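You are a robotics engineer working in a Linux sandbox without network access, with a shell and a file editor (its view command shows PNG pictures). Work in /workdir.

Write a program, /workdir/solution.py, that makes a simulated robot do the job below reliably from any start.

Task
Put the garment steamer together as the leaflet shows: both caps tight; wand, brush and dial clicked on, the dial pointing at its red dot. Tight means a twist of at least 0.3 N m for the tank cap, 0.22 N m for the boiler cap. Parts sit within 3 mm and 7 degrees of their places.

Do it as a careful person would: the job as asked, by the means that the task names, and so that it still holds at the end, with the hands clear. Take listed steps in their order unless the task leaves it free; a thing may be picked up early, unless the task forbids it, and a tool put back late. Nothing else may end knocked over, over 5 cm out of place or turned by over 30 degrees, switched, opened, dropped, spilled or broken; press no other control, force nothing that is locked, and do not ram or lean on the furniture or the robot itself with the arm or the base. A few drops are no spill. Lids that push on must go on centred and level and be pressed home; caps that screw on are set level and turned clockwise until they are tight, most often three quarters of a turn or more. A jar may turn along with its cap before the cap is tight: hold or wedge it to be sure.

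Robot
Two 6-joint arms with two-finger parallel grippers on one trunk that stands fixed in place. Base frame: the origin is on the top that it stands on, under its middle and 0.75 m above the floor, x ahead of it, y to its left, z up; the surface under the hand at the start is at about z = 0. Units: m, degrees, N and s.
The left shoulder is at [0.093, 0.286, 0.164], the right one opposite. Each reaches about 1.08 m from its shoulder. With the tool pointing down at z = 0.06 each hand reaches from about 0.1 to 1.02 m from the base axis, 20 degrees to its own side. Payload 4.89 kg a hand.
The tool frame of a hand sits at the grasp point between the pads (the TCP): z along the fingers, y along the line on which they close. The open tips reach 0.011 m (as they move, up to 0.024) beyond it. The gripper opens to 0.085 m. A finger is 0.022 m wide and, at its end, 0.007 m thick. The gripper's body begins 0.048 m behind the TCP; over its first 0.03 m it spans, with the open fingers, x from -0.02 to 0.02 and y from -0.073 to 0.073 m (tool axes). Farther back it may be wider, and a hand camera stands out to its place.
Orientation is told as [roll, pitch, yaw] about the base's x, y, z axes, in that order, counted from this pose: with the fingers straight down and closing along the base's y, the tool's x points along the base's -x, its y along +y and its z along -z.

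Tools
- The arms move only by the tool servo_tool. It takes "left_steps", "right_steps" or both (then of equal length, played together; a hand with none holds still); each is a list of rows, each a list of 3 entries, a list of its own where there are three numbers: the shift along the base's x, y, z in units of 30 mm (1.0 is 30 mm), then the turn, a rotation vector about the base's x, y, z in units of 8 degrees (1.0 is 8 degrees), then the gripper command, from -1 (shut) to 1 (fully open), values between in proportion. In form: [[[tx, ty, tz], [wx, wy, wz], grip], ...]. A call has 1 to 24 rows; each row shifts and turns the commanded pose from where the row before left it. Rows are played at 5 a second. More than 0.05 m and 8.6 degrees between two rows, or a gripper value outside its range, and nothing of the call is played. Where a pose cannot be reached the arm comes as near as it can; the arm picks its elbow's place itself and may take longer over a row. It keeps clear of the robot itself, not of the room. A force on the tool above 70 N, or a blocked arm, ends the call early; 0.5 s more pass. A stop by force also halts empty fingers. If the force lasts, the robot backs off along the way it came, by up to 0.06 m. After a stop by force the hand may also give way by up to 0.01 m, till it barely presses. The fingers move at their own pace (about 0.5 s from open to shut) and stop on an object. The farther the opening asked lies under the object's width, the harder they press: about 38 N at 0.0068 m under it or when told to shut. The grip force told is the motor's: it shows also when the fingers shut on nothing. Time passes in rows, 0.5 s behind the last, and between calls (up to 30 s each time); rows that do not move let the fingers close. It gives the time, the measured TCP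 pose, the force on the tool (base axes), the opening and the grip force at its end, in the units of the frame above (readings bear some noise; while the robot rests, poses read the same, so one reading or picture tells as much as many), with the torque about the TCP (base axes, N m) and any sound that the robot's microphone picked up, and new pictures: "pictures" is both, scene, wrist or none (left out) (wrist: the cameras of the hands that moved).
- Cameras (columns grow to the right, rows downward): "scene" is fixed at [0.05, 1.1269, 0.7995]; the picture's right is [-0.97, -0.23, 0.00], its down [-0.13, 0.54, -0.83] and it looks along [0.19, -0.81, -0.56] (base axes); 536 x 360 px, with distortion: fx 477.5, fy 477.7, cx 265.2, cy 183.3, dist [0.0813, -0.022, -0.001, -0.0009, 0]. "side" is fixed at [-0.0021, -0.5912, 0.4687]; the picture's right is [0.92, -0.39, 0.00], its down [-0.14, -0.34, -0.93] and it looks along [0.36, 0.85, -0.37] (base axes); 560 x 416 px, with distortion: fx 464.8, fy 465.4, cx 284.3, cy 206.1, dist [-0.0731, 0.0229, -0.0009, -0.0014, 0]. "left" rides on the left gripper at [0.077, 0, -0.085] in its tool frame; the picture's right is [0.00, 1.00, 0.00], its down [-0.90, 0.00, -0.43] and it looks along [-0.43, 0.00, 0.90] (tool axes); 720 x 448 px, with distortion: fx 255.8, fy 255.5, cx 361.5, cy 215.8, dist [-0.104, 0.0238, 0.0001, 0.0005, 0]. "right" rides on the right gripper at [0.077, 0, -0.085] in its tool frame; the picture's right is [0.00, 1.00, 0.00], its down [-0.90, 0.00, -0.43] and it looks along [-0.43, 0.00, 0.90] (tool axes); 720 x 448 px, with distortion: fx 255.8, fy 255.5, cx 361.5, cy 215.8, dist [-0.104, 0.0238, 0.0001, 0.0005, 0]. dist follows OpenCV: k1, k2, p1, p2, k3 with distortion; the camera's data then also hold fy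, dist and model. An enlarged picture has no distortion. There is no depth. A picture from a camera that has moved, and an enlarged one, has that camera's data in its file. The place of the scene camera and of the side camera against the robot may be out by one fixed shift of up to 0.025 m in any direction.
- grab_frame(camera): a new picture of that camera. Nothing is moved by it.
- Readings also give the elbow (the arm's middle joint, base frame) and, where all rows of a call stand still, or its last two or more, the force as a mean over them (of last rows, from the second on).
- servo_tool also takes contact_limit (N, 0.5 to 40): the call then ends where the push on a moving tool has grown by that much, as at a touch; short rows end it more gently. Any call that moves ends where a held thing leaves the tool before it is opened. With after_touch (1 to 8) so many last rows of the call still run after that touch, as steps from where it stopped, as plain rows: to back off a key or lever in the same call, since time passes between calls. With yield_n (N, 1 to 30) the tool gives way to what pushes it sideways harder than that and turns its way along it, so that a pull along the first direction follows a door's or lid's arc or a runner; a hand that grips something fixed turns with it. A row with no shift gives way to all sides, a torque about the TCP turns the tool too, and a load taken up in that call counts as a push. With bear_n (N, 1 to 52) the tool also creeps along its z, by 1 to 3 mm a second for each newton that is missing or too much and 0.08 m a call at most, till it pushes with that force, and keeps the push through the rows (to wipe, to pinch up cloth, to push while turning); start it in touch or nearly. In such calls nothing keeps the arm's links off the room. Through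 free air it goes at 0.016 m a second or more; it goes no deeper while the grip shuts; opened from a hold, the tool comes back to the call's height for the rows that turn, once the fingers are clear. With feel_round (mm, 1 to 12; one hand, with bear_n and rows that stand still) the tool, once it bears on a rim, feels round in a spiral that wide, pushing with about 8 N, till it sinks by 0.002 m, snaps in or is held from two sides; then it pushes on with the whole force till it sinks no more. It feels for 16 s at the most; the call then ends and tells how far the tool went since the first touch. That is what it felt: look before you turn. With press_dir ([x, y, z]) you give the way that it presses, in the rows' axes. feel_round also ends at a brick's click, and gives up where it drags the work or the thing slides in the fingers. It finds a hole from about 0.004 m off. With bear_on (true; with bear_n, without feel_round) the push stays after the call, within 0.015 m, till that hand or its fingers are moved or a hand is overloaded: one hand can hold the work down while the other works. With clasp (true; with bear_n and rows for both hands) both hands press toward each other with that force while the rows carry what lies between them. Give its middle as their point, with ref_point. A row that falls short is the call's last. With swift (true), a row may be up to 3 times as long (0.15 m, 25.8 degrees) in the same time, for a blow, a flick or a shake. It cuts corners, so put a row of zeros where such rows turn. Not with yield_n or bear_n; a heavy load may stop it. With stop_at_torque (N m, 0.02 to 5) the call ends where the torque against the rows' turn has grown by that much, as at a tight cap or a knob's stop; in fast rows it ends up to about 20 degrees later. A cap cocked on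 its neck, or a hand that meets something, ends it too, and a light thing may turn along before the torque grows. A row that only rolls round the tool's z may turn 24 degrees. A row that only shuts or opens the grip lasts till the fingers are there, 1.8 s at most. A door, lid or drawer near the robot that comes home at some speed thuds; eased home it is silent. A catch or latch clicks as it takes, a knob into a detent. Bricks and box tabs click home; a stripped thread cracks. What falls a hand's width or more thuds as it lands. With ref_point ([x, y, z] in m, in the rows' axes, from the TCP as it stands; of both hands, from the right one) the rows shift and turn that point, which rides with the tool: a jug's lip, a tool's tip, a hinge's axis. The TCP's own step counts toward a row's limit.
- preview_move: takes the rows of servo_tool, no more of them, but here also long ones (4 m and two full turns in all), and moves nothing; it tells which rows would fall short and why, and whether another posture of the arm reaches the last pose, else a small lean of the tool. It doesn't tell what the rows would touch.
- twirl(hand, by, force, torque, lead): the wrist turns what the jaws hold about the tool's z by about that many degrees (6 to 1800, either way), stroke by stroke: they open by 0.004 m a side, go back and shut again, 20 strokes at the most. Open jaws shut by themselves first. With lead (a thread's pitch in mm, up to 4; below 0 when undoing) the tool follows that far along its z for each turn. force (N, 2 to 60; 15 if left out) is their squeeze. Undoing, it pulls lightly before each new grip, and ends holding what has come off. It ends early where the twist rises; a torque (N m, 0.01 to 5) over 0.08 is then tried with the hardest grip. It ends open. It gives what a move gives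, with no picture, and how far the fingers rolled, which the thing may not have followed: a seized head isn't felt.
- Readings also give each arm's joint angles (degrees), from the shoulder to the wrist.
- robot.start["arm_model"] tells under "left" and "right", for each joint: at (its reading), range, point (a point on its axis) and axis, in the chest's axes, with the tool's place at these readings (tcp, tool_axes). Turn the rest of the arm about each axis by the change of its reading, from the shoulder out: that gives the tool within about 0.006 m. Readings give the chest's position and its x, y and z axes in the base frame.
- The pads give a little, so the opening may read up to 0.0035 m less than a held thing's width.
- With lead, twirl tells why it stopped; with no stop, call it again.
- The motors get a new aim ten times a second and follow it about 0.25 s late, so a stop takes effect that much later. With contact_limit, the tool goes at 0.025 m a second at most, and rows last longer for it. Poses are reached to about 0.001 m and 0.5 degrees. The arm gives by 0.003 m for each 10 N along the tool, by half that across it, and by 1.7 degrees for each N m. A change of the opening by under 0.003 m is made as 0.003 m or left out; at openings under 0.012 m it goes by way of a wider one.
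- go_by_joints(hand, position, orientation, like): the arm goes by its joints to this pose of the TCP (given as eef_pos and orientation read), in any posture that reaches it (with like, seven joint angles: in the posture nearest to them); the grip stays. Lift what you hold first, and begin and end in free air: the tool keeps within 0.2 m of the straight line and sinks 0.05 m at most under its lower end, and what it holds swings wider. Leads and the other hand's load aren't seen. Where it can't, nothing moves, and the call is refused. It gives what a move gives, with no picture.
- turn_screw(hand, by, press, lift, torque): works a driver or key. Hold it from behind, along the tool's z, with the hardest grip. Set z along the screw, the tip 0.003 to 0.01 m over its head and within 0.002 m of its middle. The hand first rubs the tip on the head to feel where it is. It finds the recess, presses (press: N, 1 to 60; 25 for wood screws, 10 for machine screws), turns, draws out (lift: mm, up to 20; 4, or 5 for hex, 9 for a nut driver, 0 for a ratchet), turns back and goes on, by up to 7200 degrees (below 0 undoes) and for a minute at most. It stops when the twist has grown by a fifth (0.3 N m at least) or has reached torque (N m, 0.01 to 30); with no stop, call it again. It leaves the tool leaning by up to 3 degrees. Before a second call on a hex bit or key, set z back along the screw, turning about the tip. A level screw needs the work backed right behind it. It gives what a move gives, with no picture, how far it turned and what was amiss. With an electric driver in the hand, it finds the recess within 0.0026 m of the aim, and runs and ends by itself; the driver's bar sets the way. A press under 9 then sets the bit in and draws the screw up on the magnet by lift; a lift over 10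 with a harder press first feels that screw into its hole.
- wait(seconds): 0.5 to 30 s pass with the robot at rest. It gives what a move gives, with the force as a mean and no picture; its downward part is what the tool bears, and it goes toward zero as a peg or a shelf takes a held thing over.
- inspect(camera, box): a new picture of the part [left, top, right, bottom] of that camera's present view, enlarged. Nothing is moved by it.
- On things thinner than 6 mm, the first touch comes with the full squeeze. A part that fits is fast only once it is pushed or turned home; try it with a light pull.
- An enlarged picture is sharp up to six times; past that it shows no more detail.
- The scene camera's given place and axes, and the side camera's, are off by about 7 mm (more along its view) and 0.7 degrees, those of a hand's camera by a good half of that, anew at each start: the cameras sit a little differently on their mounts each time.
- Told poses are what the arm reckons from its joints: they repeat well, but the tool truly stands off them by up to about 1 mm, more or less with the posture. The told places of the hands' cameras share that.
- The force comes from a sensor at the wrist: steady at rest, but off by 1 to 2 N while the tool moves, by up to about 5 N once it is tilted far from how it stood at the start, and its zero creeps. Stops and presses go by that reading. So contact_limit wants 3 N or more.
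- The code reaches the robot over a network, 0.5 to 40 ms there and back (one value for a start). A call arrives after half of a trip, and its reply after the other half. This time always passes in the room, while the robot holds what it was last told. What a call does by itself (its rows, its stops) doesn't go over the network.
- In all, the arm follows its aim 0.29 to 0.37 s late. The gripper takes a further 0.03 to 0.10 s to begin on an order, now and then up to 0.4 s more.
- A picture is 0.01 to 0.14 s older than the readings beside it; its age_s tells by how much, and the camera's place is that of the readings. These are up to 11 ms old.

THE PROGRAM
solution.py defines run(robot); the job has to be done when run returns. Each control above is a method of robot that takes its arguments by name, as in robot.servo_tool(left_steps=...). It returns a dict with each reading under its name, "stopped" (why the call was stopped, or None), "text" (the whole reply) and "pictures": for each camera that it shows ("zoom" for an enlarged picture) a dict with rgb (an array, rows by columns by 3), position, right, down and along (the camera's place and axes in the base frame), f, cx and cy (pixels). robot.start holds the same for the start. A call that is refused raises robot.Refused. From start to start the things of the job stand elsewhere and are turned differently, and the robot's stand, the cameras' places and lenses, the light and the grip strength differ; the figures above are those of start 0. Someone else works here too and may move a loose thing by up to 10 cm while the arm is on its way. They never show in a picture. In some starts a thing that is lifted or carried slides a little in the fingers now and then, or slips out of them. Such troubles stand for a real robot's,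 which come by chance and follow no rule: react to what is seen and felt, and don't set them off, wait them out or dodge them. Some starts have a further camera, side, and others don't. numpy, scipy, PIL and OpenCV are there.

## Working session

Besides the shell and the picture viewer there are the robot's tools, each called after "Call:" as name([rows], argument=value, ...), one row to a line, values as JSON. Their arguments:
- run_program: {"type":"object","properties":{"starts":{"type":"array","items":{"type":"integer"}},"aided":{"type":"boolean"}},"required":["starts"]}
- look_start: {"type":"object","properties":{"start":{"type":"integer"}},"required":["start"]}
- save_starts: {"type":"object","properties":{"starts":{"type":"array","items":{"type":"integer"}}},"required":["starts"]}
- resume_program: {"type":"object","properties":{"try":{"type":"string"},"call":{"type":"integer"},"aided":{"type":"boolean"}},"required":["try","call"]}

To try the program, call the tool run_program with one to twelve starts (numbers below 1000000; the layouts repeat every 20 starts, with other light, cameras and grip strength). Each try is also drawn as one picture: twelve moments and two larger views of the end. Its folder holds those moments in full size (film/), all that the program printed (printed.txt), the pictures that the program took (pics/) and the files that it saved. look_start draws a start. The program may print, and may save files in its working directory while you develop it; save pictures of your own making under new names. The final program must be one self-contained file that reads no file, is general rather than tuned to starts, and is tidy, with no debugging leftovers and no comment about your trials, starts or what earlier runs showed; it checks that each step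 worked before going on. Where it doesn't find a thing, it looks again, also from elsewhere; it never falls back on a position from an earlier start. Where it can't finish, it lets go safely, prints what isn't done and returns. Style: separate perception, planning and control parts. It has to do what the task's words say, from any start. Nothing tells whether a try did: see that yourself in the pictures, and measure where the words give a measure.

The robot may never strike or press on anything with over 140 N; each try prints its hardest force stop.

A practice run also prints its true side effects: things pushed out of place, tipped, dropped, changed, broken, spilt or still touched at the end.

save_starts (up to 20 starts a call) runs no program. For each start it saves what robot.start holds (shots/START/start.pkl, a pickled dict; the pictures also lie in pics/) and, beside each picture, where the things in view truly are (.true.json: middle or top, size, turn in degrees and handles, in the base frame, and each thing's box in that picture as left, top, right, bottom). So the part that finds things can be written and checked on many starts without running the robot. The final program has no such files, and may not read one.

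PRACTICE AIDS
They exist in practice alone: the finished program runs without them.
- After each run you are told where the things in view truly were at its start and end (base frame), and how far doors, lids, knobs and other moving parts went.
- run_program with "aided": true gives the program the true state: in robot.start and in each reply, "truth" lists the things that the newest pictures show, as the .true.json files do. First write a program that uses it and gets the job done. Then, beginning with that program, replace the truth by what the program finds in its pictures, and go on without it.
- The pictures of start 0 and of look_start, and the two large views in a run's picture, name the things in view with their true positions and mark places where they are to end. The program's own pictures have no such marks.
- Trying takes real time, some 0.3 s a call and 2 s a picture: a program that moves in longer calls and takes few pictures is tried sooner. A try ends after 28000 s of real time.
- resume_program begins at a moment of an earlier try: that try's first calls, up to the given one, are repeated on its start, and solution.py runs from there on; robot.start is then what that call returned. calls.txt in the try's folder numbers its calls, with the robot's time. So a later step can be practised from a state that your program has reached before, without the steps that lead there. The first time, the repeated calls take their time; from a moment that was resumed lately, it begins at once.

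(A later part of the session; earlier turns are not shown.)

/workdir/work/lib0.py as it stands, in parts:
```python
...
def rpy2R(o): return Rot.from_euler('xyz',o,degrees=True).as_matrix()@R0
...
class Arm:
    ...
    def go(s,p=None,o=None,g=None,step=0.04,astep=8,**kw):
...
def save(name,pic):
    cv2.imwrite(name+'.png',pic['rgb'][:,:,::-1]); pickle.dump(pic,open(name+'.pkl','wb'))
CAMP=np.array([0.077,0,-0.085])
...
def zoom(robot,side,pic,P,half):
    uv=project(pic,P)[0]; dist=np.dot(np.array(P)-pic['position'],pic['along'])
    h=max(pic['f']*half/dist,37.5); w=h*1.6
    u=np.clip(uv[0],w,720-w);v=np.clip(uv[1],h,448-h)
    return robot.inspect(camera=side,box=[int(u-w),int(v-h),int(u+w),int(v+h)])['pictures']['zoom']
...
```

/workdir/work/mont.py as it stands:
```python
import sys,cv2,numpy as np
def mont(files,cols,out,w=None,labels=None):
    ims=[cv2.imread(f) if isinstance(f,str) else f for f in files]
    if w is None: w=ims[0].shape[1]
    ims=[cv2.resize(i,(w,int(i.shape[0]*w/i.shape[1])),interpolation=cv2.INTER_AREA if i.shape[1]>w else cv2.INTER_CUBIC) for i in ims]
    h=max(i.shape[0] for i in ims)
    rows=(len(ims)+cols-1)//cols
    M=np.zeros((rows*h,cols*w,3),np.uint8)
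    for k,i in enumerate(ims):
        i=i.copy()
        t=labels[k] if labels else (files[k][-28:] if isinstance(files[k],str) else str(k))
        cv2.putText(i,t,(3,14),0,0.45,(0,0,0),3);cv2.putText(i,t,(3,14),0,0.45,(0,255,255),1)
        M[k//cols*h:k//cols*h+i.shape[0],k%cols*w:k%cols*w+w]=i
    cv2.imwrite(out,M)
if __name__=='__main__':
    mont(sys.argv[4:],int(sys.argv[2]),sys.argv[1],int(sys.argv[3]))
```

View /workdir/work/m.png

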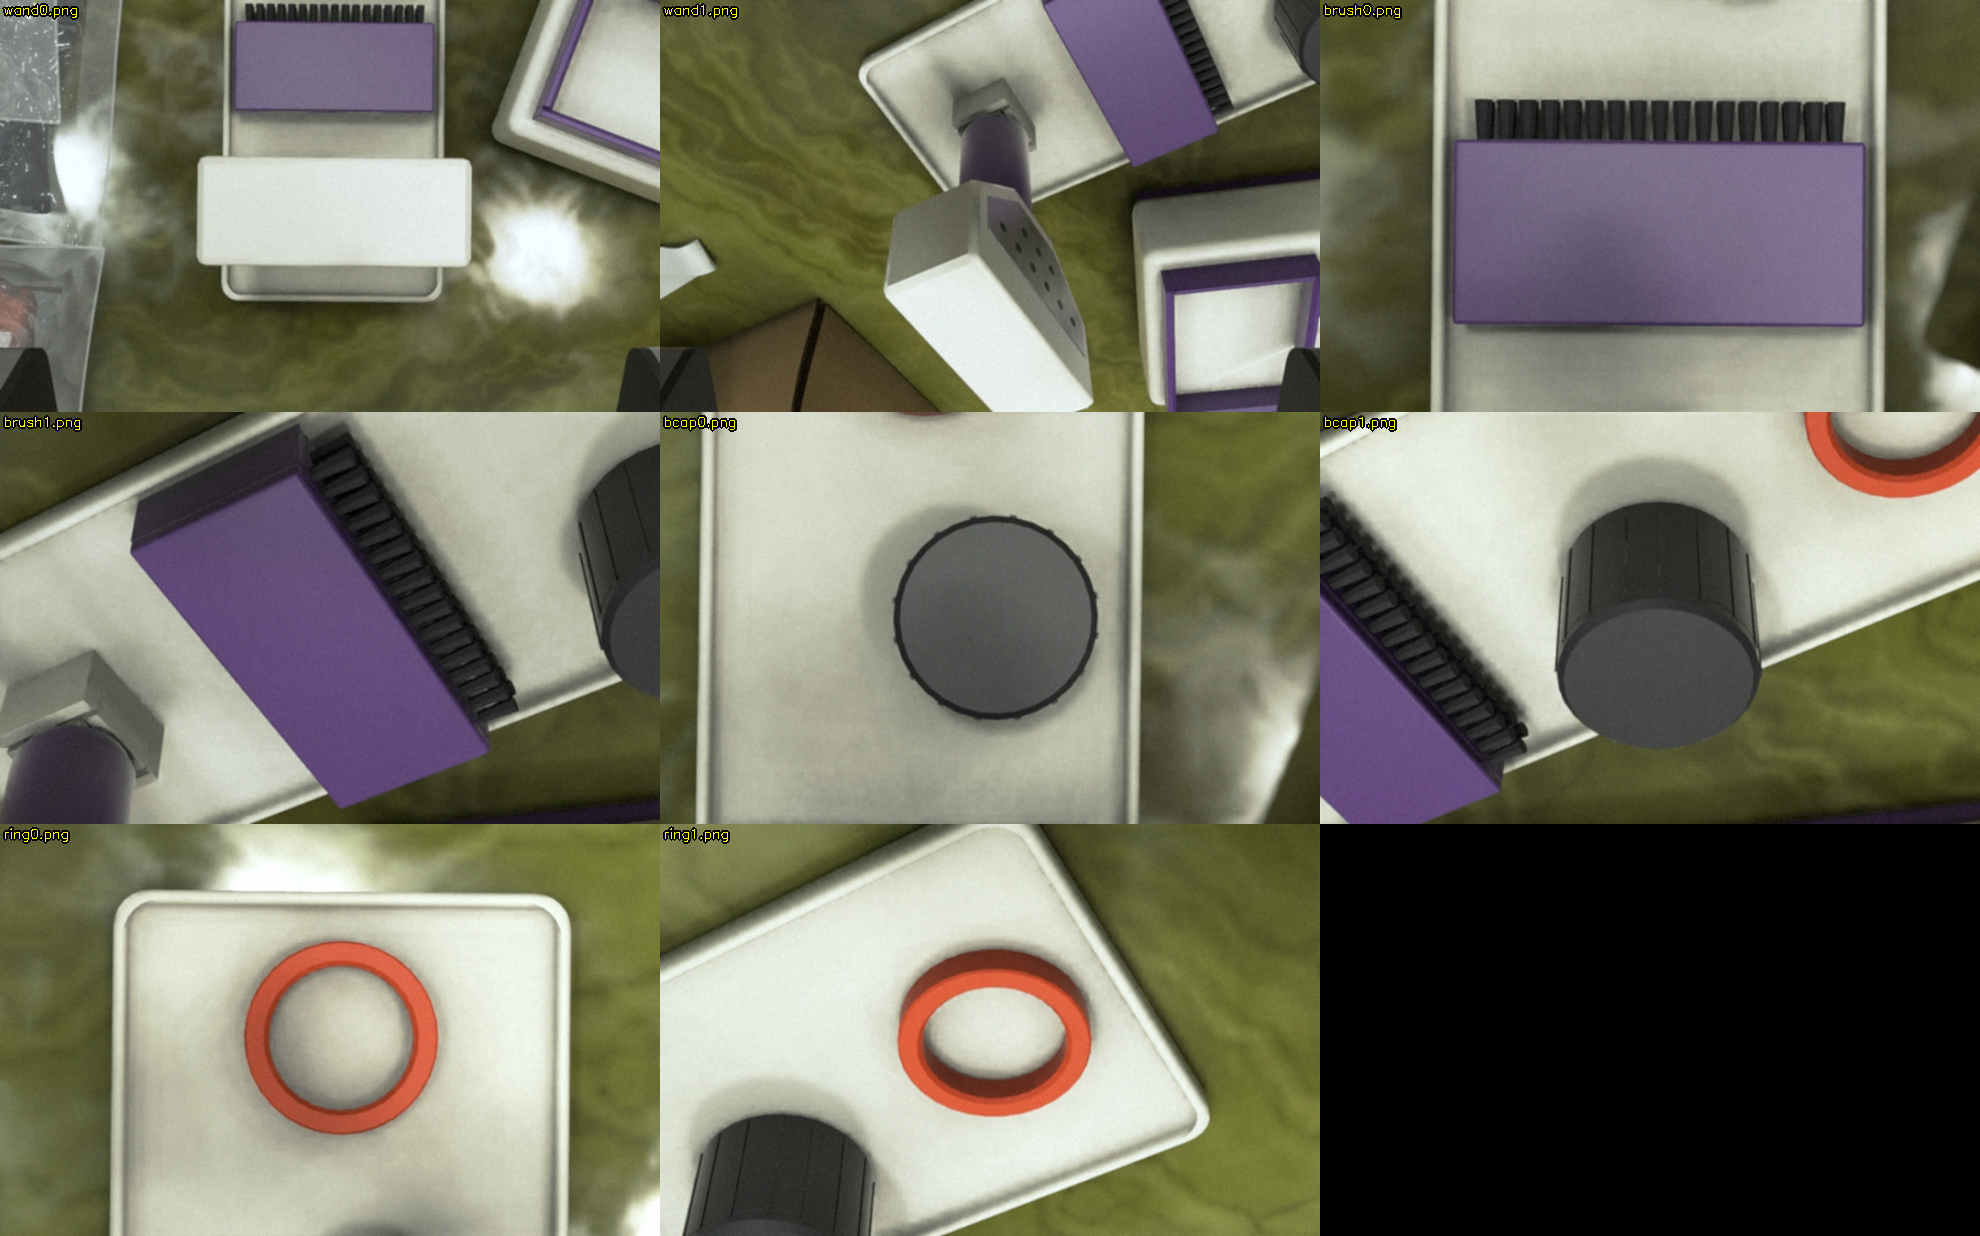

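View /workdir/work/m2.png

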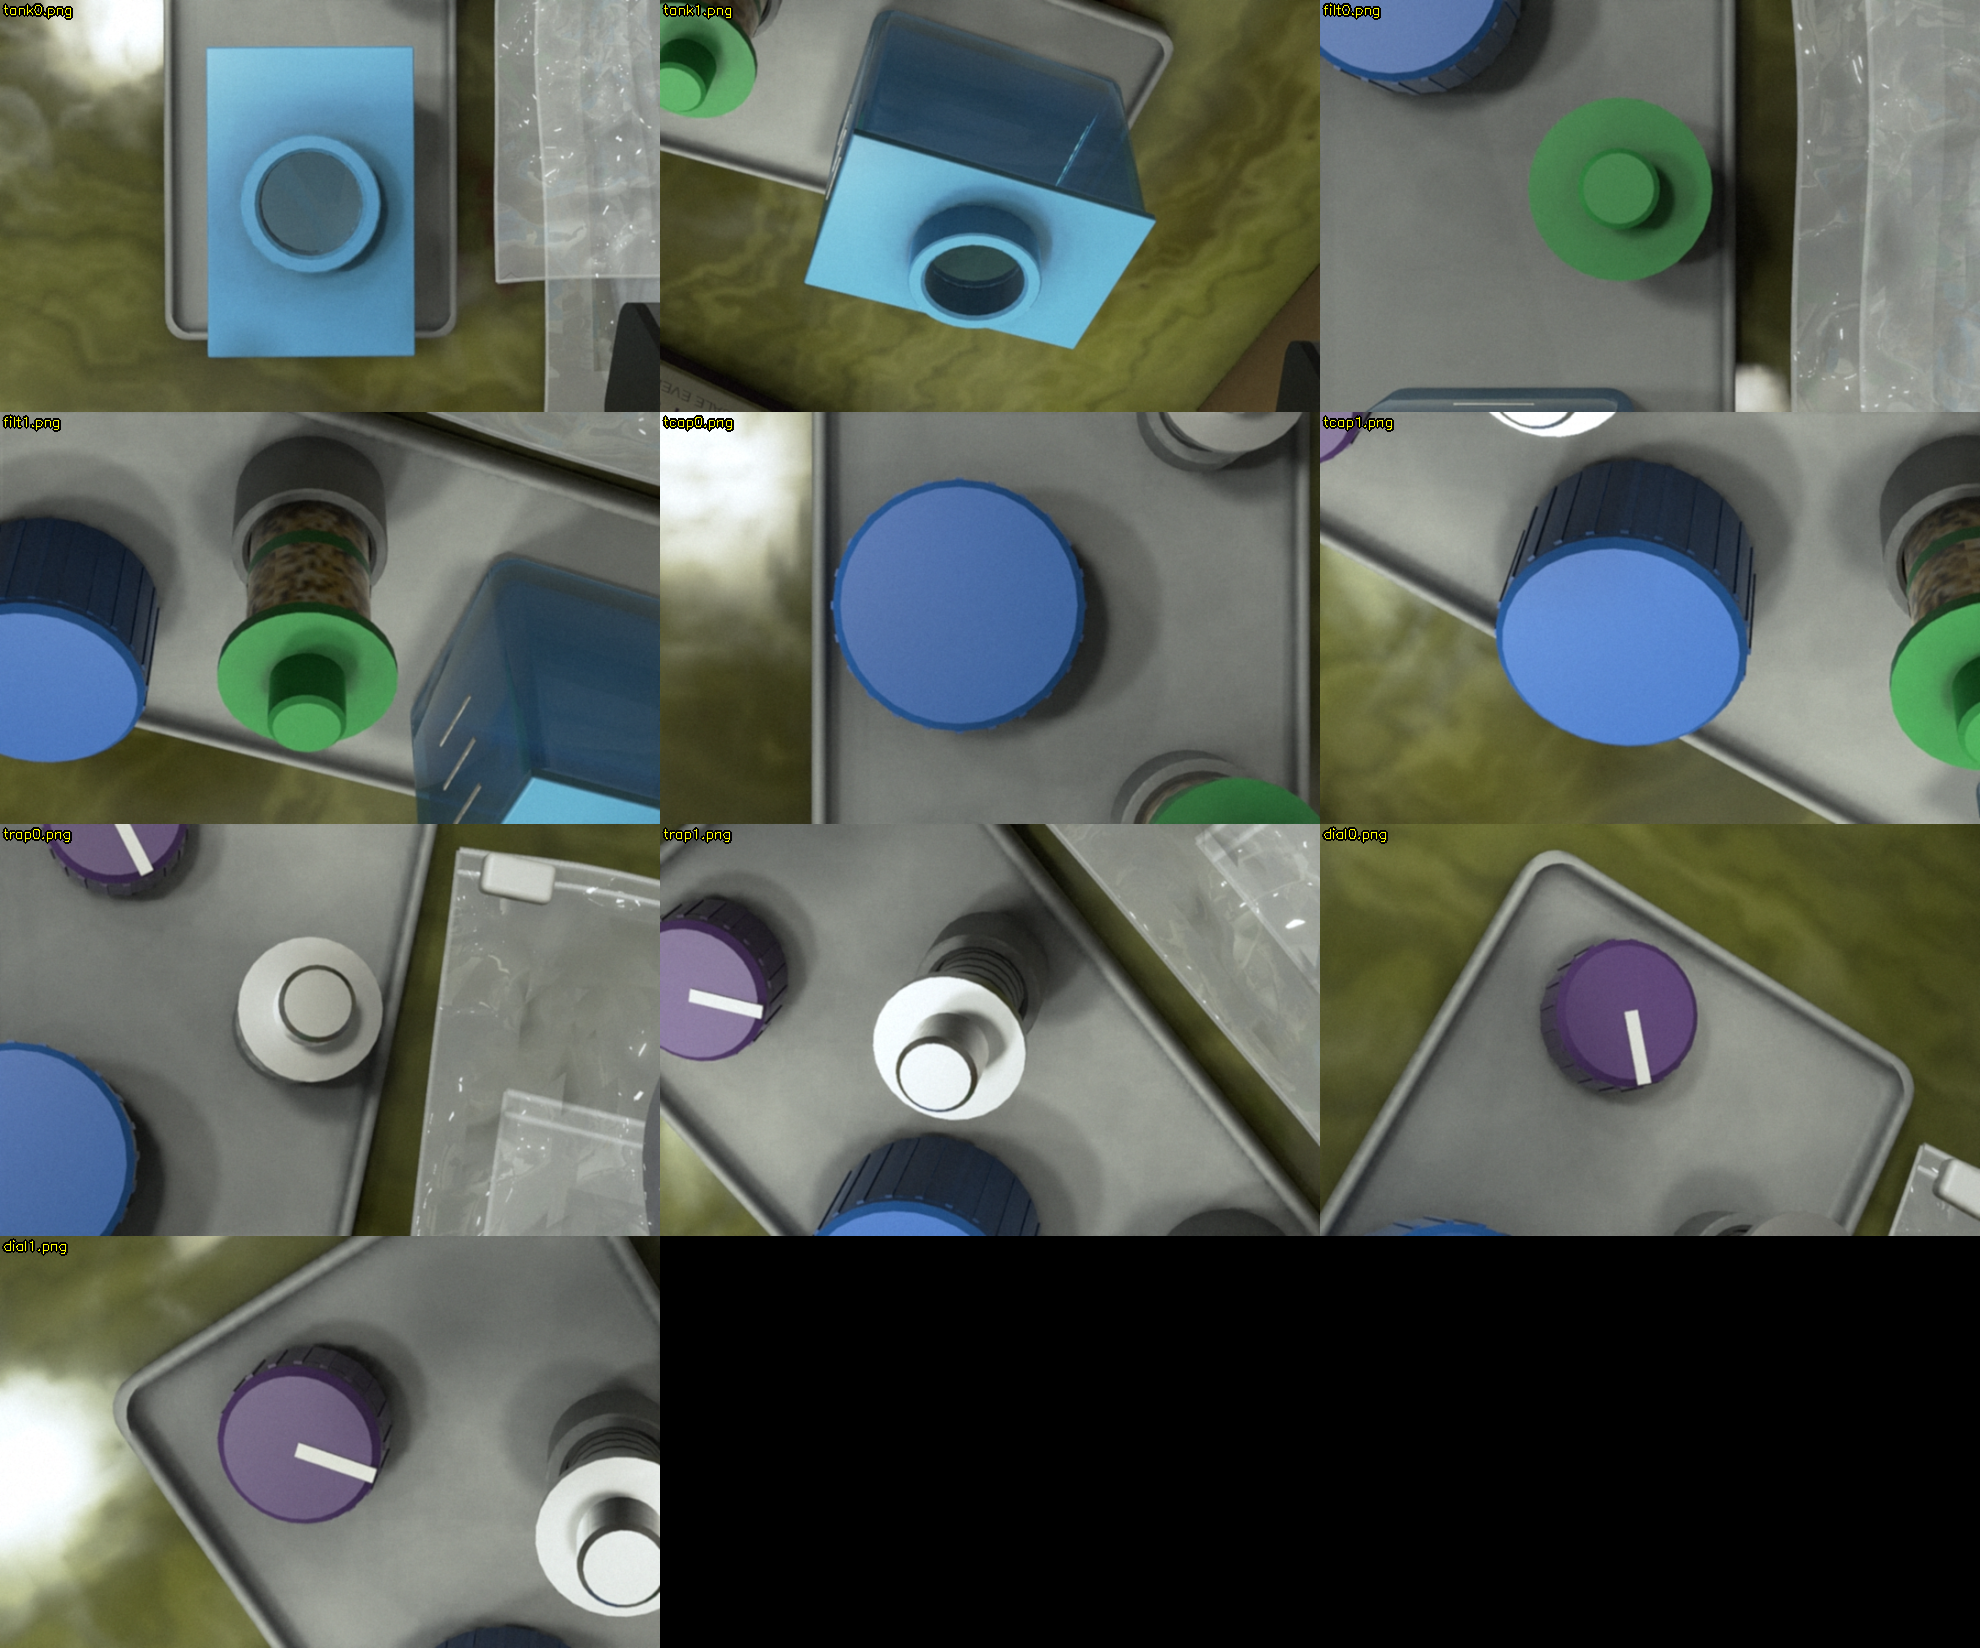

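```bash
cd /workdir; python3 work/mont.py work/m.png 4 500 $(for i in $(seq 0 19); do echo shots/$i/pics/000_scene.png; done); python3 - <<'E'
import json,glob,pickle
names=['steamer base','boiler cap','seal ring','fabric brush','steam wand','water tank','filter cartridge','limescale trap','tank cap','steam dial']
for s in range(11,20):
    T={}
    for f in glob.glob(f'shots/{s}/pics/*.true.json'):
        for t in json.load(open(f))['things']:
            if t['name']!='front flap': T[t['name']]=t
    print(s,' | '.join('%d,%d,%d'%(T[k]['centre'][0]*1000,T[k]['centre'][1]*1000,T[k]['yaw']) if k in T else '-' for k in names), [(k,T[k]['centre']) for k in T if k not in names])
E
cat runs/003_start0/calls.txt | sed -n 36,62p; tail -3 runs/003_start0/printed.txt
```

```text
11 206,9,173 | 296,-188,-90 | 224,-187,-90 | 364,-188,-90 | 432,-188,-90 | 415,200,-90 | 330,226,-90 | 245,228,-90 | 285,180,-90 | 211,182,-140 [('dust flap', [0.731, 0.232, 0.132])]
12 271,86,-101 | 289,-100,-90 | 224,-112,-47 | 357,-100,-90 | 425,-100,-90 | 415,300,-90 | 330,326,-90 | 245,328,-90 | 285,280,-90 | 211,282,-140 [('steamer leaflet', [0.687, 0.106, 0.3])]
13 195,83,173 | 289,-62,-87 | 217,-67,-87 | 356,-58,-87 | 425,-54,-87 | 415,300,-90 | 330,326,-90 | 245,328,-90 | 285,280,-90 | 211,282,-140 [('steamer leaflet', [0.69, 0.108, 0.3])]
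14 259,100,74 | 299,-89,-89 | 227,-90,-89 | 366,-88,-89 | 435,-87,-89 | 415,300,-90 | 330,326,-90 | 245,328,-90 | 285,280,-90 | 211,282,-140 [('steamer leaflet', [0.69, 0.108, 0.3])]
15 273,82,-167 | 288,-98,6 | 221,-87,-89 | 361,-84,-89 | 429,-82,-89 | 415,300,-90 | 330,326,-90 | 245,328,-90 | 285,280,-90 | 211,282,-140 [('steamer leaflet', [0.69, 0.108, 0.3]), ('dust flap', [0.73, -0.003, 0.132])]
16 234,106,-76 | 289,-100,-90 | 217,-100,-90 | 357,-100,-90 | 425,-100,-90 | 415,300,-90 | 330,326,-90 | 245,328,-90 | 285,280,-90 | 211,282,-140 [('steamer leaflet', [0.682, 0.108, 0.3])]
17 263,32,173 | 296,-135,-90 | 224,-135,-90 | 364,-135,-90 | 432,-134,-90 | 415,250,-90 | 330,276,-90 | 245,278,-90 | 285,230,-90 | 211,232,-140 [('mailer box', [0.718, 0.484, 0.294])]
18 311,165,-172 | 288,-120,0 | 279,-51,-30 | 357,-100,-90 | 425,-100,-90 | 415,300,-90 | 330,326,-90 | 245,328,-90 | 285,280,-90 | 211,282,-140 [('steamer leaflet', [0.69, 0.108, 0.3])]
19 317,107,154 | 295,-81,-87 | 223,-84,-87 | 363,-77,-87 | 431,-74,-87 | 415,300,-90 | 330,326,-90 | 245,328,-90 | 285,280,-90 | 211,282,-140 [('steamer leaflet', [0.69, 0.108, 0.3])]
36 31.1 s servo_tool
37 31.1 s inspect
38 33.5 s servo_tool
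39 33.6 s inspect
40 36.0 s servo_tool
41 36.0 s inspect
42 38.2 s servo_tool
43 41.4 s servo_tool
44 41.4 s inspect
45 44.0 s servo_tool
46 44.0 s inspect
47 46.6 s servo_tool
48 46.7 s inspect
49 49.3 s servo_tool
50 49.3 s inspect
51 51.9 s servo_tool
52 51.9 s inspect
53 54.4 s servo_tool
54 54.4 s inspect
55 57.0 s servo_tool
56 57.0 s inspect
57 59.2 s servo_tool
58 59.2 s inspect
59 61.9 s servo_tool
60 61.9 s inspect
61 64.5 s servo_tool
62 64.5 s inspect
chest position: [0.0001, 0.0, 0.1639]
chest axes: [[1.0, 0.0, 0.0], [0.0, 1.0, 0.0], [0.0, 0.0, 1.0]]
STOP stopped in row 7 (left hand): the arm was blocked (hand on something outside); the commanded pose is now the measured one
```

View /workdir/work/m.png

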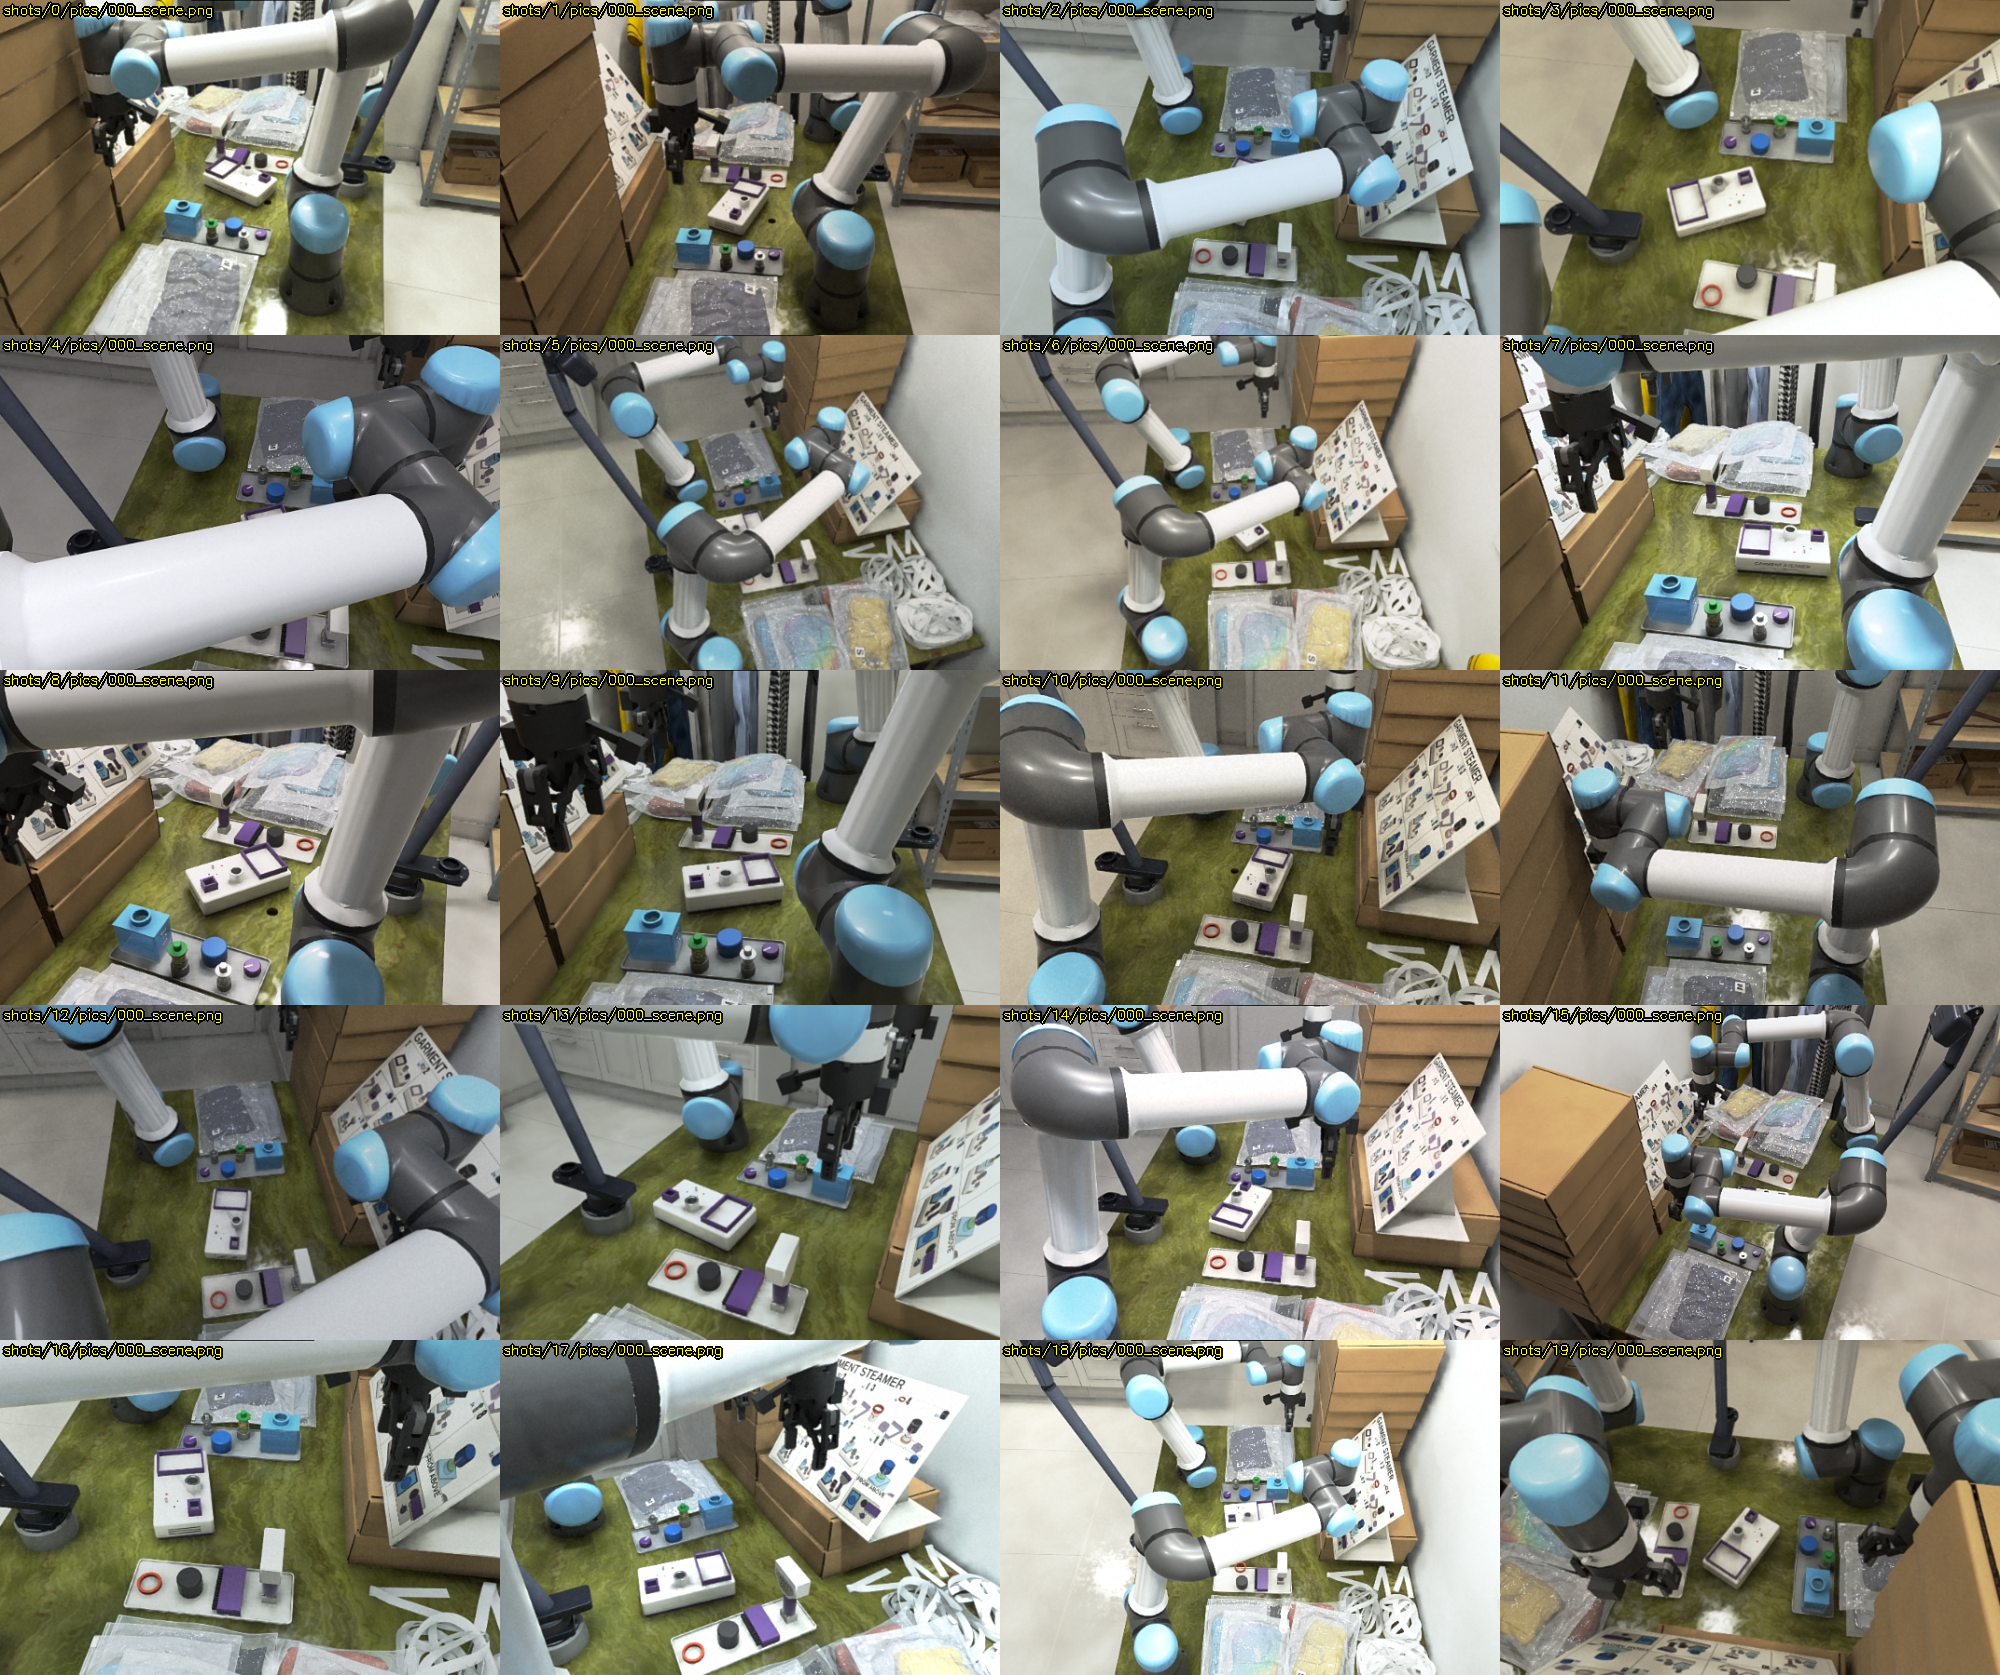

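```bash
cd /workdir; python3 - <<'E'
import json,glob
for s in range(20):
    T={}
    for f in glob.glob(f'shots/{s}/pics/*.true.json'):
        for t in json.load(open(f))['things']: T[t['name']]=t
    for k in ['seal ring','boiler cap']:
        t=T[k]
        if t['tilt'] or t['foot_top_z'][0]!=0.004: print(s,t)
E
cat > work/e1.py <<'E'
def park(L):
    b=np.array([0.06,0.42])
    def at(phi,r,z):
        c,s=math.cos(math.radians(phi)),math.sin(math.radians(phi))
        return [b[0]+r*c+0.133*s,b[1]+r*s-0.133*c,z]
    L.go(at(15,0.33,0.36),[0,0,15])
    for phi in range(45,166,30): L.go(at(phi,0.33,0.36),[0,0,phi])
    r=L.go(at(165,0.42,0.36),[0,0,165]); print(r['text'])
def view(robot,A,name,P,dist,off,yaw,half,pitch=0):
    # camera at distance dist, seeing P at 'off' degrees from the tool axis
    R=rpy2R([0,pitch,yaw]); a=math.radians(off)
    c=np.array(P)-R@np.array([-math.sin(a),0,math.cos(a)])*dist
    r=A.go(c-R@CAMP,R,pictures='wrist'); pic=r['pictures']['right']
    z=zoom(robot,'right',pic,P,half); z['tcp']=r['right_eef_pos']; z['rpy']=r['right_orientation']; z['q']=r['right_joint angles']
    z['wide']={k:v for k,v in pic.items() if k!='rgb'}
    print(name,np.round(A.p,4),r['right_eef_pos'],r['right_orientation'],r['right_joint angles'])
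    save(name,z)
def run(robot):
    A=Arm(robot,'right'); L=Arm(robot,'left')
    A.go([0.33,0.0,0.3],[0,0,0])
    L.go([0.33,0.36,0.36]); L.go([0.33,0.28,0.36],[-75,0,0]) if 0 else None
    park(L)
    B=np.array([0.32,0.087,0.055])
    k=0
    for yaw in (-90,0,90,180):
        for dist,off in ((0.22,5),(0.32,25)):
            view(robot,A,'base%d'%k,B,dist,off,yaw,0.085 if yaw in(-90,90) else 0.11);k+=1
    def bp(x,y,z):
        a=math.radians(159);return np.array([0.32+x*math.cos(a)-y*math.sin(a),0.087+x*math.sin(a)+y*math.cos(a),z])
    for n,P,h in [('sock',bp(0.073,0.022,0.06),0.025),('neck',bp(0.015,0.022,0.06),0.025),('pin',bp(0.04,-0.03,0.05),0.03),('frame',bp(-0.06,0,0.055),0.055)]:
        for i,(yaw,pitch,off) in enumerate([(159,0,0),(69,-25,25),(-21,-25,25)]):
            view(robot,A,n+str(i),P,0.2 if pitch else 0.19,off,yaw,h,pitch)
    A.go([0.33,0.05,0.3],[0,0,0])
    for n,P,h in [('tank',[0.415,0.3,0.05],0.065),('filt',[0.33,0.326,0.04],0.045),('tcap',[0.285,0.28,0.02],0.035),('trap',[0.245,0.328,0.03],0.04),('dial',[0.211,0.282,0.01],0.03)]:
        for i,(yaw,pitch,off) in enumerate([(90,0,5),(80,-40,25),(30,-30,25)]):
            view(robot,A,n+str(i),P,0.27,off,yaw,h,pitch)
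    A.go([0.33,0.05,0.3],[0,0,0])
    for n,P,h in [('wand',[0.427,-0.07,0.07],0.08),('brush',[0.359,-0.069,0.013],0.045),('bcap',[0.287,-0.051,0.02],0.035),('ring',[0.219,-0.068,0.01],0.03)]:
        for i,(yaw,pitch,off) in enumerate([(0,0,5),(-90,-35,25),(-20,-35,25)]):
            view(robot,A,n+str(i),P,0.3,off,yaw,h,pitch)
E
cat work/lib0.py work/e1.py > solution.py
```

```text
18 {'name': 'seal ring', 'centre': [0.279, -0.051, 0.009], 'size': [0.042, 0.042, 0.008], 'yaw': -30.0, 'tilt': 0, 'foot_top_z': [0.005, 0.013], 'box': [-31, 1, 22, 51]}
```

Call:
run_program(starts=[0])

```text
start 0: the program ran to its end; ended at 114 s after 105 calls; force stops 0; side effects: none; picture: runs/004_start0/film.png
truly, at the start (base frame, m): steamer base middle [0.32, 0.087, 0.036], turned 159.0 degrees; limescale trap middle [0.245, 0.328, 0.032], turned -90.0 degrees; seal ring middle [0.219, -0.068, 0.008], turned -91.0 degrees; water tank middle [0.415, 0.3, 0.045], turned -90.0 degrees; filter cartridge middle [0.33, 0.326, 0.039], turned -90.0 degrees; boiler cap middle [0.287, -0.051, 0.022], turned 80.0 degrees; steam dial middle [0.211, 0.282, 0.012], turned -140.0 degrees; tank cap middle [0.285, 0.28, 0.02], turned -90.0 degrees; steam wand middle [0.427, -0.07, 0.072], turned -91.0 degrees; fabric brush middle [0.359, -0.069, 0.013], turned -91.0 degrees; front flap middle [0.57, 0.533, 0.295], turned to 0.0 degrees (shut 0.0, open 90.0); front flap middle [0.575, 0.523, 0.379], turned to 0.0 degrees (shut 0.0, open 90.0); front flap middle [0.572, 0.537, 0.211], turned to 0.0 degrees (shut 0.0, open 90.0); front flap middle [0.569, 0.506, 0.462], turned to 0.0 degrees (shut 0.0, open 90.0); front flap middle [0.578, 0.54, 0.127], turned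 to 0.0 degrees (shut 0.0, open 90.0); steamer leaflet middle [0.69, 0.108, 0.3], turned -90.0 degrees
truly, at the end (base frame, m): steamer base middle [0.32, 0.087, 0.036], turned 159.0 degrees; limescale trap middle [0.245, 0.328, 0.032], turned -90.0 degrees; seal ring middle [0.219, -0.068, 0.008], turned -91.0 degrees; water tank middle [0.415, 0.3, 0.045], turned -90.0 degrees; filter cartridge middle [0.33, 0.326, 0.039], turned -90.0 degrees; boiler cap middle [0.287, -0.051, 0.022], turned 80.0 degrees; steam dial middle [0.211, 0.282, 0.012], turned -140.0 degrees; tank cap middle [0.285, 0.28, 0.02], turned -90.0 degrees; steam wand middle [0.427, -0.07, 0.072], turned -91.0 degrees; fabric brush middle [0.359, -0.069, 0.013], turned -91.0 degrees; bagged grey top middle [0.279, -0.341, 0.033], turned -91.0 degrees; bagged light blue top middle [0.279, -0.372, 0.048], turned -88.0 degrees; bagged black top middle [0.307, -0.334, 0.014], turned -92.0 degrees; wand tray middle [0.327, -0.069, 0.011], turned -91.0 degrees; bagged rainbow top middle [0.335, -0.412, 0.065], turned -93.0 degrees
truly, parts that move: front flap turns from 0 (shut) to 90 (open) degrees: 0 at the start, 0 to 0 on the way, 0 at the end; front flap turns from 0 (shut) to 90 (open) degrees: 0 at the start, 0 to 0 on the way, 0 at the end; front flap turns from 0 (shut) to 90 (open) degrees: 0 at the start, 0 to 0 on the way, 0 at the end; front flap turns from 0 (shut) to 90 (open) degrees: 0 at the start, 0 to 0 on the way, 0 at the end; front flap turns from 0 (shut) to 90 (open) degrees: 0 at the start, 0 to 0 on the way, 0 at the end; front flap turns from 0 (shut) to 90 (open) degrees: 0 at the start, 0 to 0 on the way, 0 at the end; front flap turns from 0 (shut) to 90 (open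) degrees: 0 at the start, 0 to 0 on the way, 0 at the end; front flap turns from 0 (shut) to 90 (open) degrees: 0 at the start, 0 to 0 on the way, 0 at the end
5  0.3335 0.204 ] [0.1672, 0.2958, 0.2123] [-9.0, -13.6, -16.7] [75.2, 39.4, 0.0, 55.1, 84.9, 103.2, 94.1]
tcap1 [0.2622 0.1509 0.1185] [0.1435, 0.1128, 0.1278] [29.3, 0.1, -31.4] [69.0, 8.6, 0.0, 129.9, 167.4, 95.0, 99.1]
tcap2 [0.188  0.224  0.1398] [0.1081, 0.1488, 0.1383] [24.3, -0.6, -55.5] [78.9, 13.5, 0.0, 115.9, 146.9, 107.1, 131.6]
trap0 [0.245  0.3815 0.214 ] [0.1648, 0.3058, 0.2115] [-5.7, 1.6, 4.4] [71.5, 37.2, 0.0, 58.6, 89.9, 90.7, 67.1]
trap1 [0.2222 0.1989 0.1285] [0.142, 0.1237, 0.1268] [34.5, -1.4, -5.6] [62.2, 9.2, 0.0, 133.3, 175.4, 78.7, 70.7]
trap2 [0.148  0.272  0.1498] [0.0959, 0.1691, 0.1396] [28.1, 0.1, -36.9] [78.1, 14.0, 0.0, 118.8, 158.7, 101.4, 112.4]
dial0 [0.211  0.3355 0.194 ] [0.1583, 0.2322, 0.1837] [0.5, 11.4, 20.5] [66.5, 27.0, 0.0, 79.0, 98.4, 81.5, 45.5]
dial1 [0.1882 0.1529 0.1085] [0.1362, 0.0507, 0.0991] [37.6, -3.7, 13.1] [49.9, 4.3, 0.0, 146.7, 178.3, 62.7, 42.2]
dial2 [0.114  0.226  0.1298] [0.0712, 0.1141, 0.1167] [29.5, 0.1, -30.7] [78.6, 10.2, 0.0, 130.3, 168.6, 99.3, 106.9]
wand0 [ 0.4779 -0.07    0.2839] [0.4353, -0.1819, 0.271] [2.9, 14.7, -63.7] [6.2, -10.4, 0.0, 111.1, 98.4, 75.2, 70.0]
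wand1 [0.427  0.078  0.1945] [0.3945, -0.0646, 0.2007] [26.0, -3.1, -132.4] [43.5, 5.0, 0.0, 110.3, 114.2, 116.2, 175.5]
wand2 [ 0.2879 -0.0194  0.1945] [0.2548, -0.1618, 0.2002] [26.2, -3.4, -62.1] [32.6, -38.4, 0.0, 146.8, 134.3, 95.1, 92.8]
brush0 [ 0.4099 -0.069   0.2269] [0.3778, -0.2117, 0.2332] [1.5, 22.4, -46.5] [0.5, -13.5, 0.0, 117.6, 89.5, 72.8, 45.0]
brush1 [0.359  0.079  0.1375] [0.3303, -0.0712, 0.1479] [24.3, -3.0, -128.1] [47.8, 2.5, 0.0, 121.3, 122.7, 114.4, 175.5]
brush2 [ 0.2199 -0.0184  0.1375] [0.1909, -0.1688, 0.1477] [24.3, -3.2, -58.0] [40.1, -42.9, 0.0, 155.0, 135.9, 96.2, 96.2]
bcap0 [ 0.3379 -0.051   0.2339] [0.3088, -0.2008, 0.2445] [1.2, 24.1, -42.3] [2.6, -21.7, 0.0, 121.2, 82.8, 72.3, 42.6]
bcap1 [0.287  0.097  0.1445] [0.2621, -0.0638, 0.161] [21.4, -2.2, -121.7] [54.1, -3.7, 0.0, 124.5, 120.2, 111.5, 175.4]
bcap2 [ 0.1479 -0.0004  0.1445] [0.123, -0.1612, 0.1613] [21.7, -2.5, -51.8] [54.5, -46.2, 0.0, 152.1, 126.2, 98.2, 104.3]
ring0 [ 0.2699 -0.068   0.2239] [0.2449, -0.2293, 0.2406] [1.9, 27.0, -35.7] [-3.0, -31.3, 0.0, 126.1, 72.7, 74.1, 30.1]
ring1 [0.219  0.08   0.1345] [0.1976, -0.0898, 0.1567] [19.4, -1.8, -116.8] [58.8, -11.6, 0.0, 131.4, 119.6, 109.5, 175.3]
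ring2 [ 0.0799 -0.0174  0.1345] [0.0582, -0.1867, 0.1563] [19.7, -2.0, -46.6] [66.4, -53.3, 0.0, 152.7, 116.9, 99.3, 111.3]
```

```bash
cd /workdir; cat runs/004_start0/printed.txt | head -44
```

```text
t: 13.8
left_eef_pos: [-0.312, 0.6575, 0.36]
left_orientation: [0.2, 0.0, 165.1]
left_ft_force: [-0.1, 0.4, 0.1]
left_wrist_torque: [-0.05, -0.01, 0.0]
left_finger_gap: 0.0851
left_gripper_force: 0.0
left_joint angles: [-165.0, -9.6, 0.0, 96.8, 87.2, 90.2, 0.1]
left_elbow: [0.13, 0.4079, 0.5828]
right_eef_pos: [0.3301, -0.0001, 0.2997]
right_orientation: [0.0, 0.0, 0.0]
right_ft_force: [0.3, 0.2, 0.1]
right_wrist_torque: [-0.02, 0.02, 0.0]
right_finger_gap: 0.0851
right_gripper_force: 0.0
right_joint angles: [41.7, -1.1, 0.0, 98.0, 96.9, 90.0, 41.7]
right_elbow: [0.0489, -0.4199, 0.589]
left joints allow a turn about the tool's z of: [170.0, -170.0]
chest position: [0.0001, 0.0, 0.1639]
chest axes: [[1.0, 0.0001, 0.0], [-0.0001, 1.0, 0.0], [0.0, 0.0, 1.0]]
base0 [0.32   0.0292 0.1892] [0.3205, 0.0292, 0.1898] [0.2, -0.2, -90.0] [45.1, 5.7, 0.0, 107.6, 113.3, 90.3, 135.1]
base1 [0.32   0.1452 0.26  ] [0.3204, 0.1459, 0.2614] [0.3, -0.3, -89.9] [53.0, 16.8, 0.0, 83.1, 99.9, 90.4, 142.9]
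base2 [0.3778 0.087  0.1892] [0.3786, 0.0858, 0.1899] [0.2, 0.2, -0.1] [44.7, 15.9, 0.0, 95.2, 111.1, 89.7, 44.8]
base3 [0.2618 0.087  0.26  ] [0.2615, 0.0858, 0.2604] [0.2, 0.0, -0.2] [54.0, 6.0, 0.0, 96.5, 102.6, 89.9, 54.2]
base4 [0.32   0.1448 0.1892] [0.3211, 0.1436, 0.1891] [0.0, 0.2, 89.9] [52.8, 19.1, 0.0, 90.9, 109.9, 90.2, -37.1]
base5 [0.32   0.0288 0.26  ] [0.3208, 0.0276, 0.2605] [-0.1, 0.0, 89.7] [44.8, 2.4, 0.0, 100.3, 102.8, 90.0, -44.9]
base6 [0.2622 0.087  0.1892] [0.2636, 0.0866, 0.1897] [0.0, 0.1, 180.0] [53.9, 9.2, 0.0, 103.6, 112.8, 90.1, -126.0]
base7 [0.3782 0.087  0.26  ] [0.3797, 0.0866, 0.2601] [0.0, -0.1, 179.8] [44.8, 13.5, 0.0, 87.5, 101.0, 89.9, -135.0]
sock0 [0.1721 0.1202 0.165 ] [0.1729, 0.1197, 0.1655] [0.0, 0.4, 158.9] [64.3, 11.3, 0.0, 104.9, 116.3, 90.4, -94.6]
sock1 [0.2269 0.0483 0.1441] [0.228, 0.0477, 0.1452] [0.3, -25.0, 68.7] [50.6, -1.3, 0.0, 133.7, 156.2, 82.2, -16.5]
sock2 [0.1996 0.1096 0.1441] [0.2002, 0.1084, 0.1455] [0.2, -25.2, -21.0] [71.9, 15.9, 0.0, 105.8, 120.6, 115.1, 93.1]
neck0 [0.2262 0.0994 0.165 ] [0.2144, 0.1041, 0.1556] [12.5, -13.0, -110.0] [65.4, 18.4, 0.0, 95.8, 102.3, 103.5, 175.4]
neck1 [0.2811 0.0275 0.1441] [0.2171, 0.1023, 0.155] [12.2, -12.5, -110.4] [65.0, 18.1, 0.0, 96.4, 102.9, 103.2, 175.4]
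neck2 [0.2538 0.0889 0.1441] [0.217, 0.1024, 0.1554] [11.8, -12.8, -110.3] [64.8, 18.1, 0.0, 96.1, 102.5, 102.8, 175.2]
pin0 [0.2215 0.1569 0.155 ] [0.2177, 0.1026, 0.1551] [11.6, -12.6, -110.6] [64.7, 18.1, 0.0, 96.2, 102.7, 102.6, 175.2]
pin1 [0.2764 0.085  0.1341] [0.2194, 0.1014, 0.1552] [11.5, -12.4, -111.3] [64.3, 18.0, 0.0, 96.4, 102.8, 102.4, 175.6]
pin2 [0.2491 0.1464 0.1341] [0.2205, 0.1016, 0.1549] [10.8, -12.3, -111.2] [64.0, 17.9, 0.0, 96.4, 103.0, 101.8, 175.2]
frame0 [0.3041 0.0931 0.16  ] [0.221, 0.1007, 0.155] [10.9, -12.3, -111.2] [63.9, 17.8, 0.0, 96.6, 103.0, 101.9, 175.1]
frame1 [0.359  0.0212 0.1391] [0.2225, 0.1, 0.1549] [10.6, -11.9, -111.6] [63.6, 17.5, 0.0, 97.0, 103.6, 101.5, 175.2]
frame2 [0.3317 0.0825 0.1391] [0.2225, 0.0999, 0.1548] [10.2, -12.2, -112.0] [63.4, 17.7, 0.0, 96.7, 103.0, 101.1, 175.5]
tank0 [0.415  0.3535 0.234 ] [0.299, 0.3436, 0.2544] [-15.2, -11.4, -3.0] [67.7, 64.3, 0.0, 2.6, 55.9, 105.5, 73.7]
tank1 [0.3922 0.1709 0.1485] [0.2772, 0.1608, 0.1699] [25.3, -6.2, -19.9] [57.0, 12.9, 0.0, 113.8, 152.8, 89.9, 75.5]
tank2 [0.318  0.244  0.1698] [0.2024, 0.2337, 0.1905] [15.1, -8.3, -68.5] [72.2, 25.5, 0.0, 84.1, 113.1, 106.8, 139.1]
filt0 [0.33   0.3795 0.224 ] [0.2119, 0.3414, 0.2334] [-8.6, -13.5, -16.7] [72.9, 48.7, 0.0, 35.9, 75.8, 103.4, 91.7]
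```

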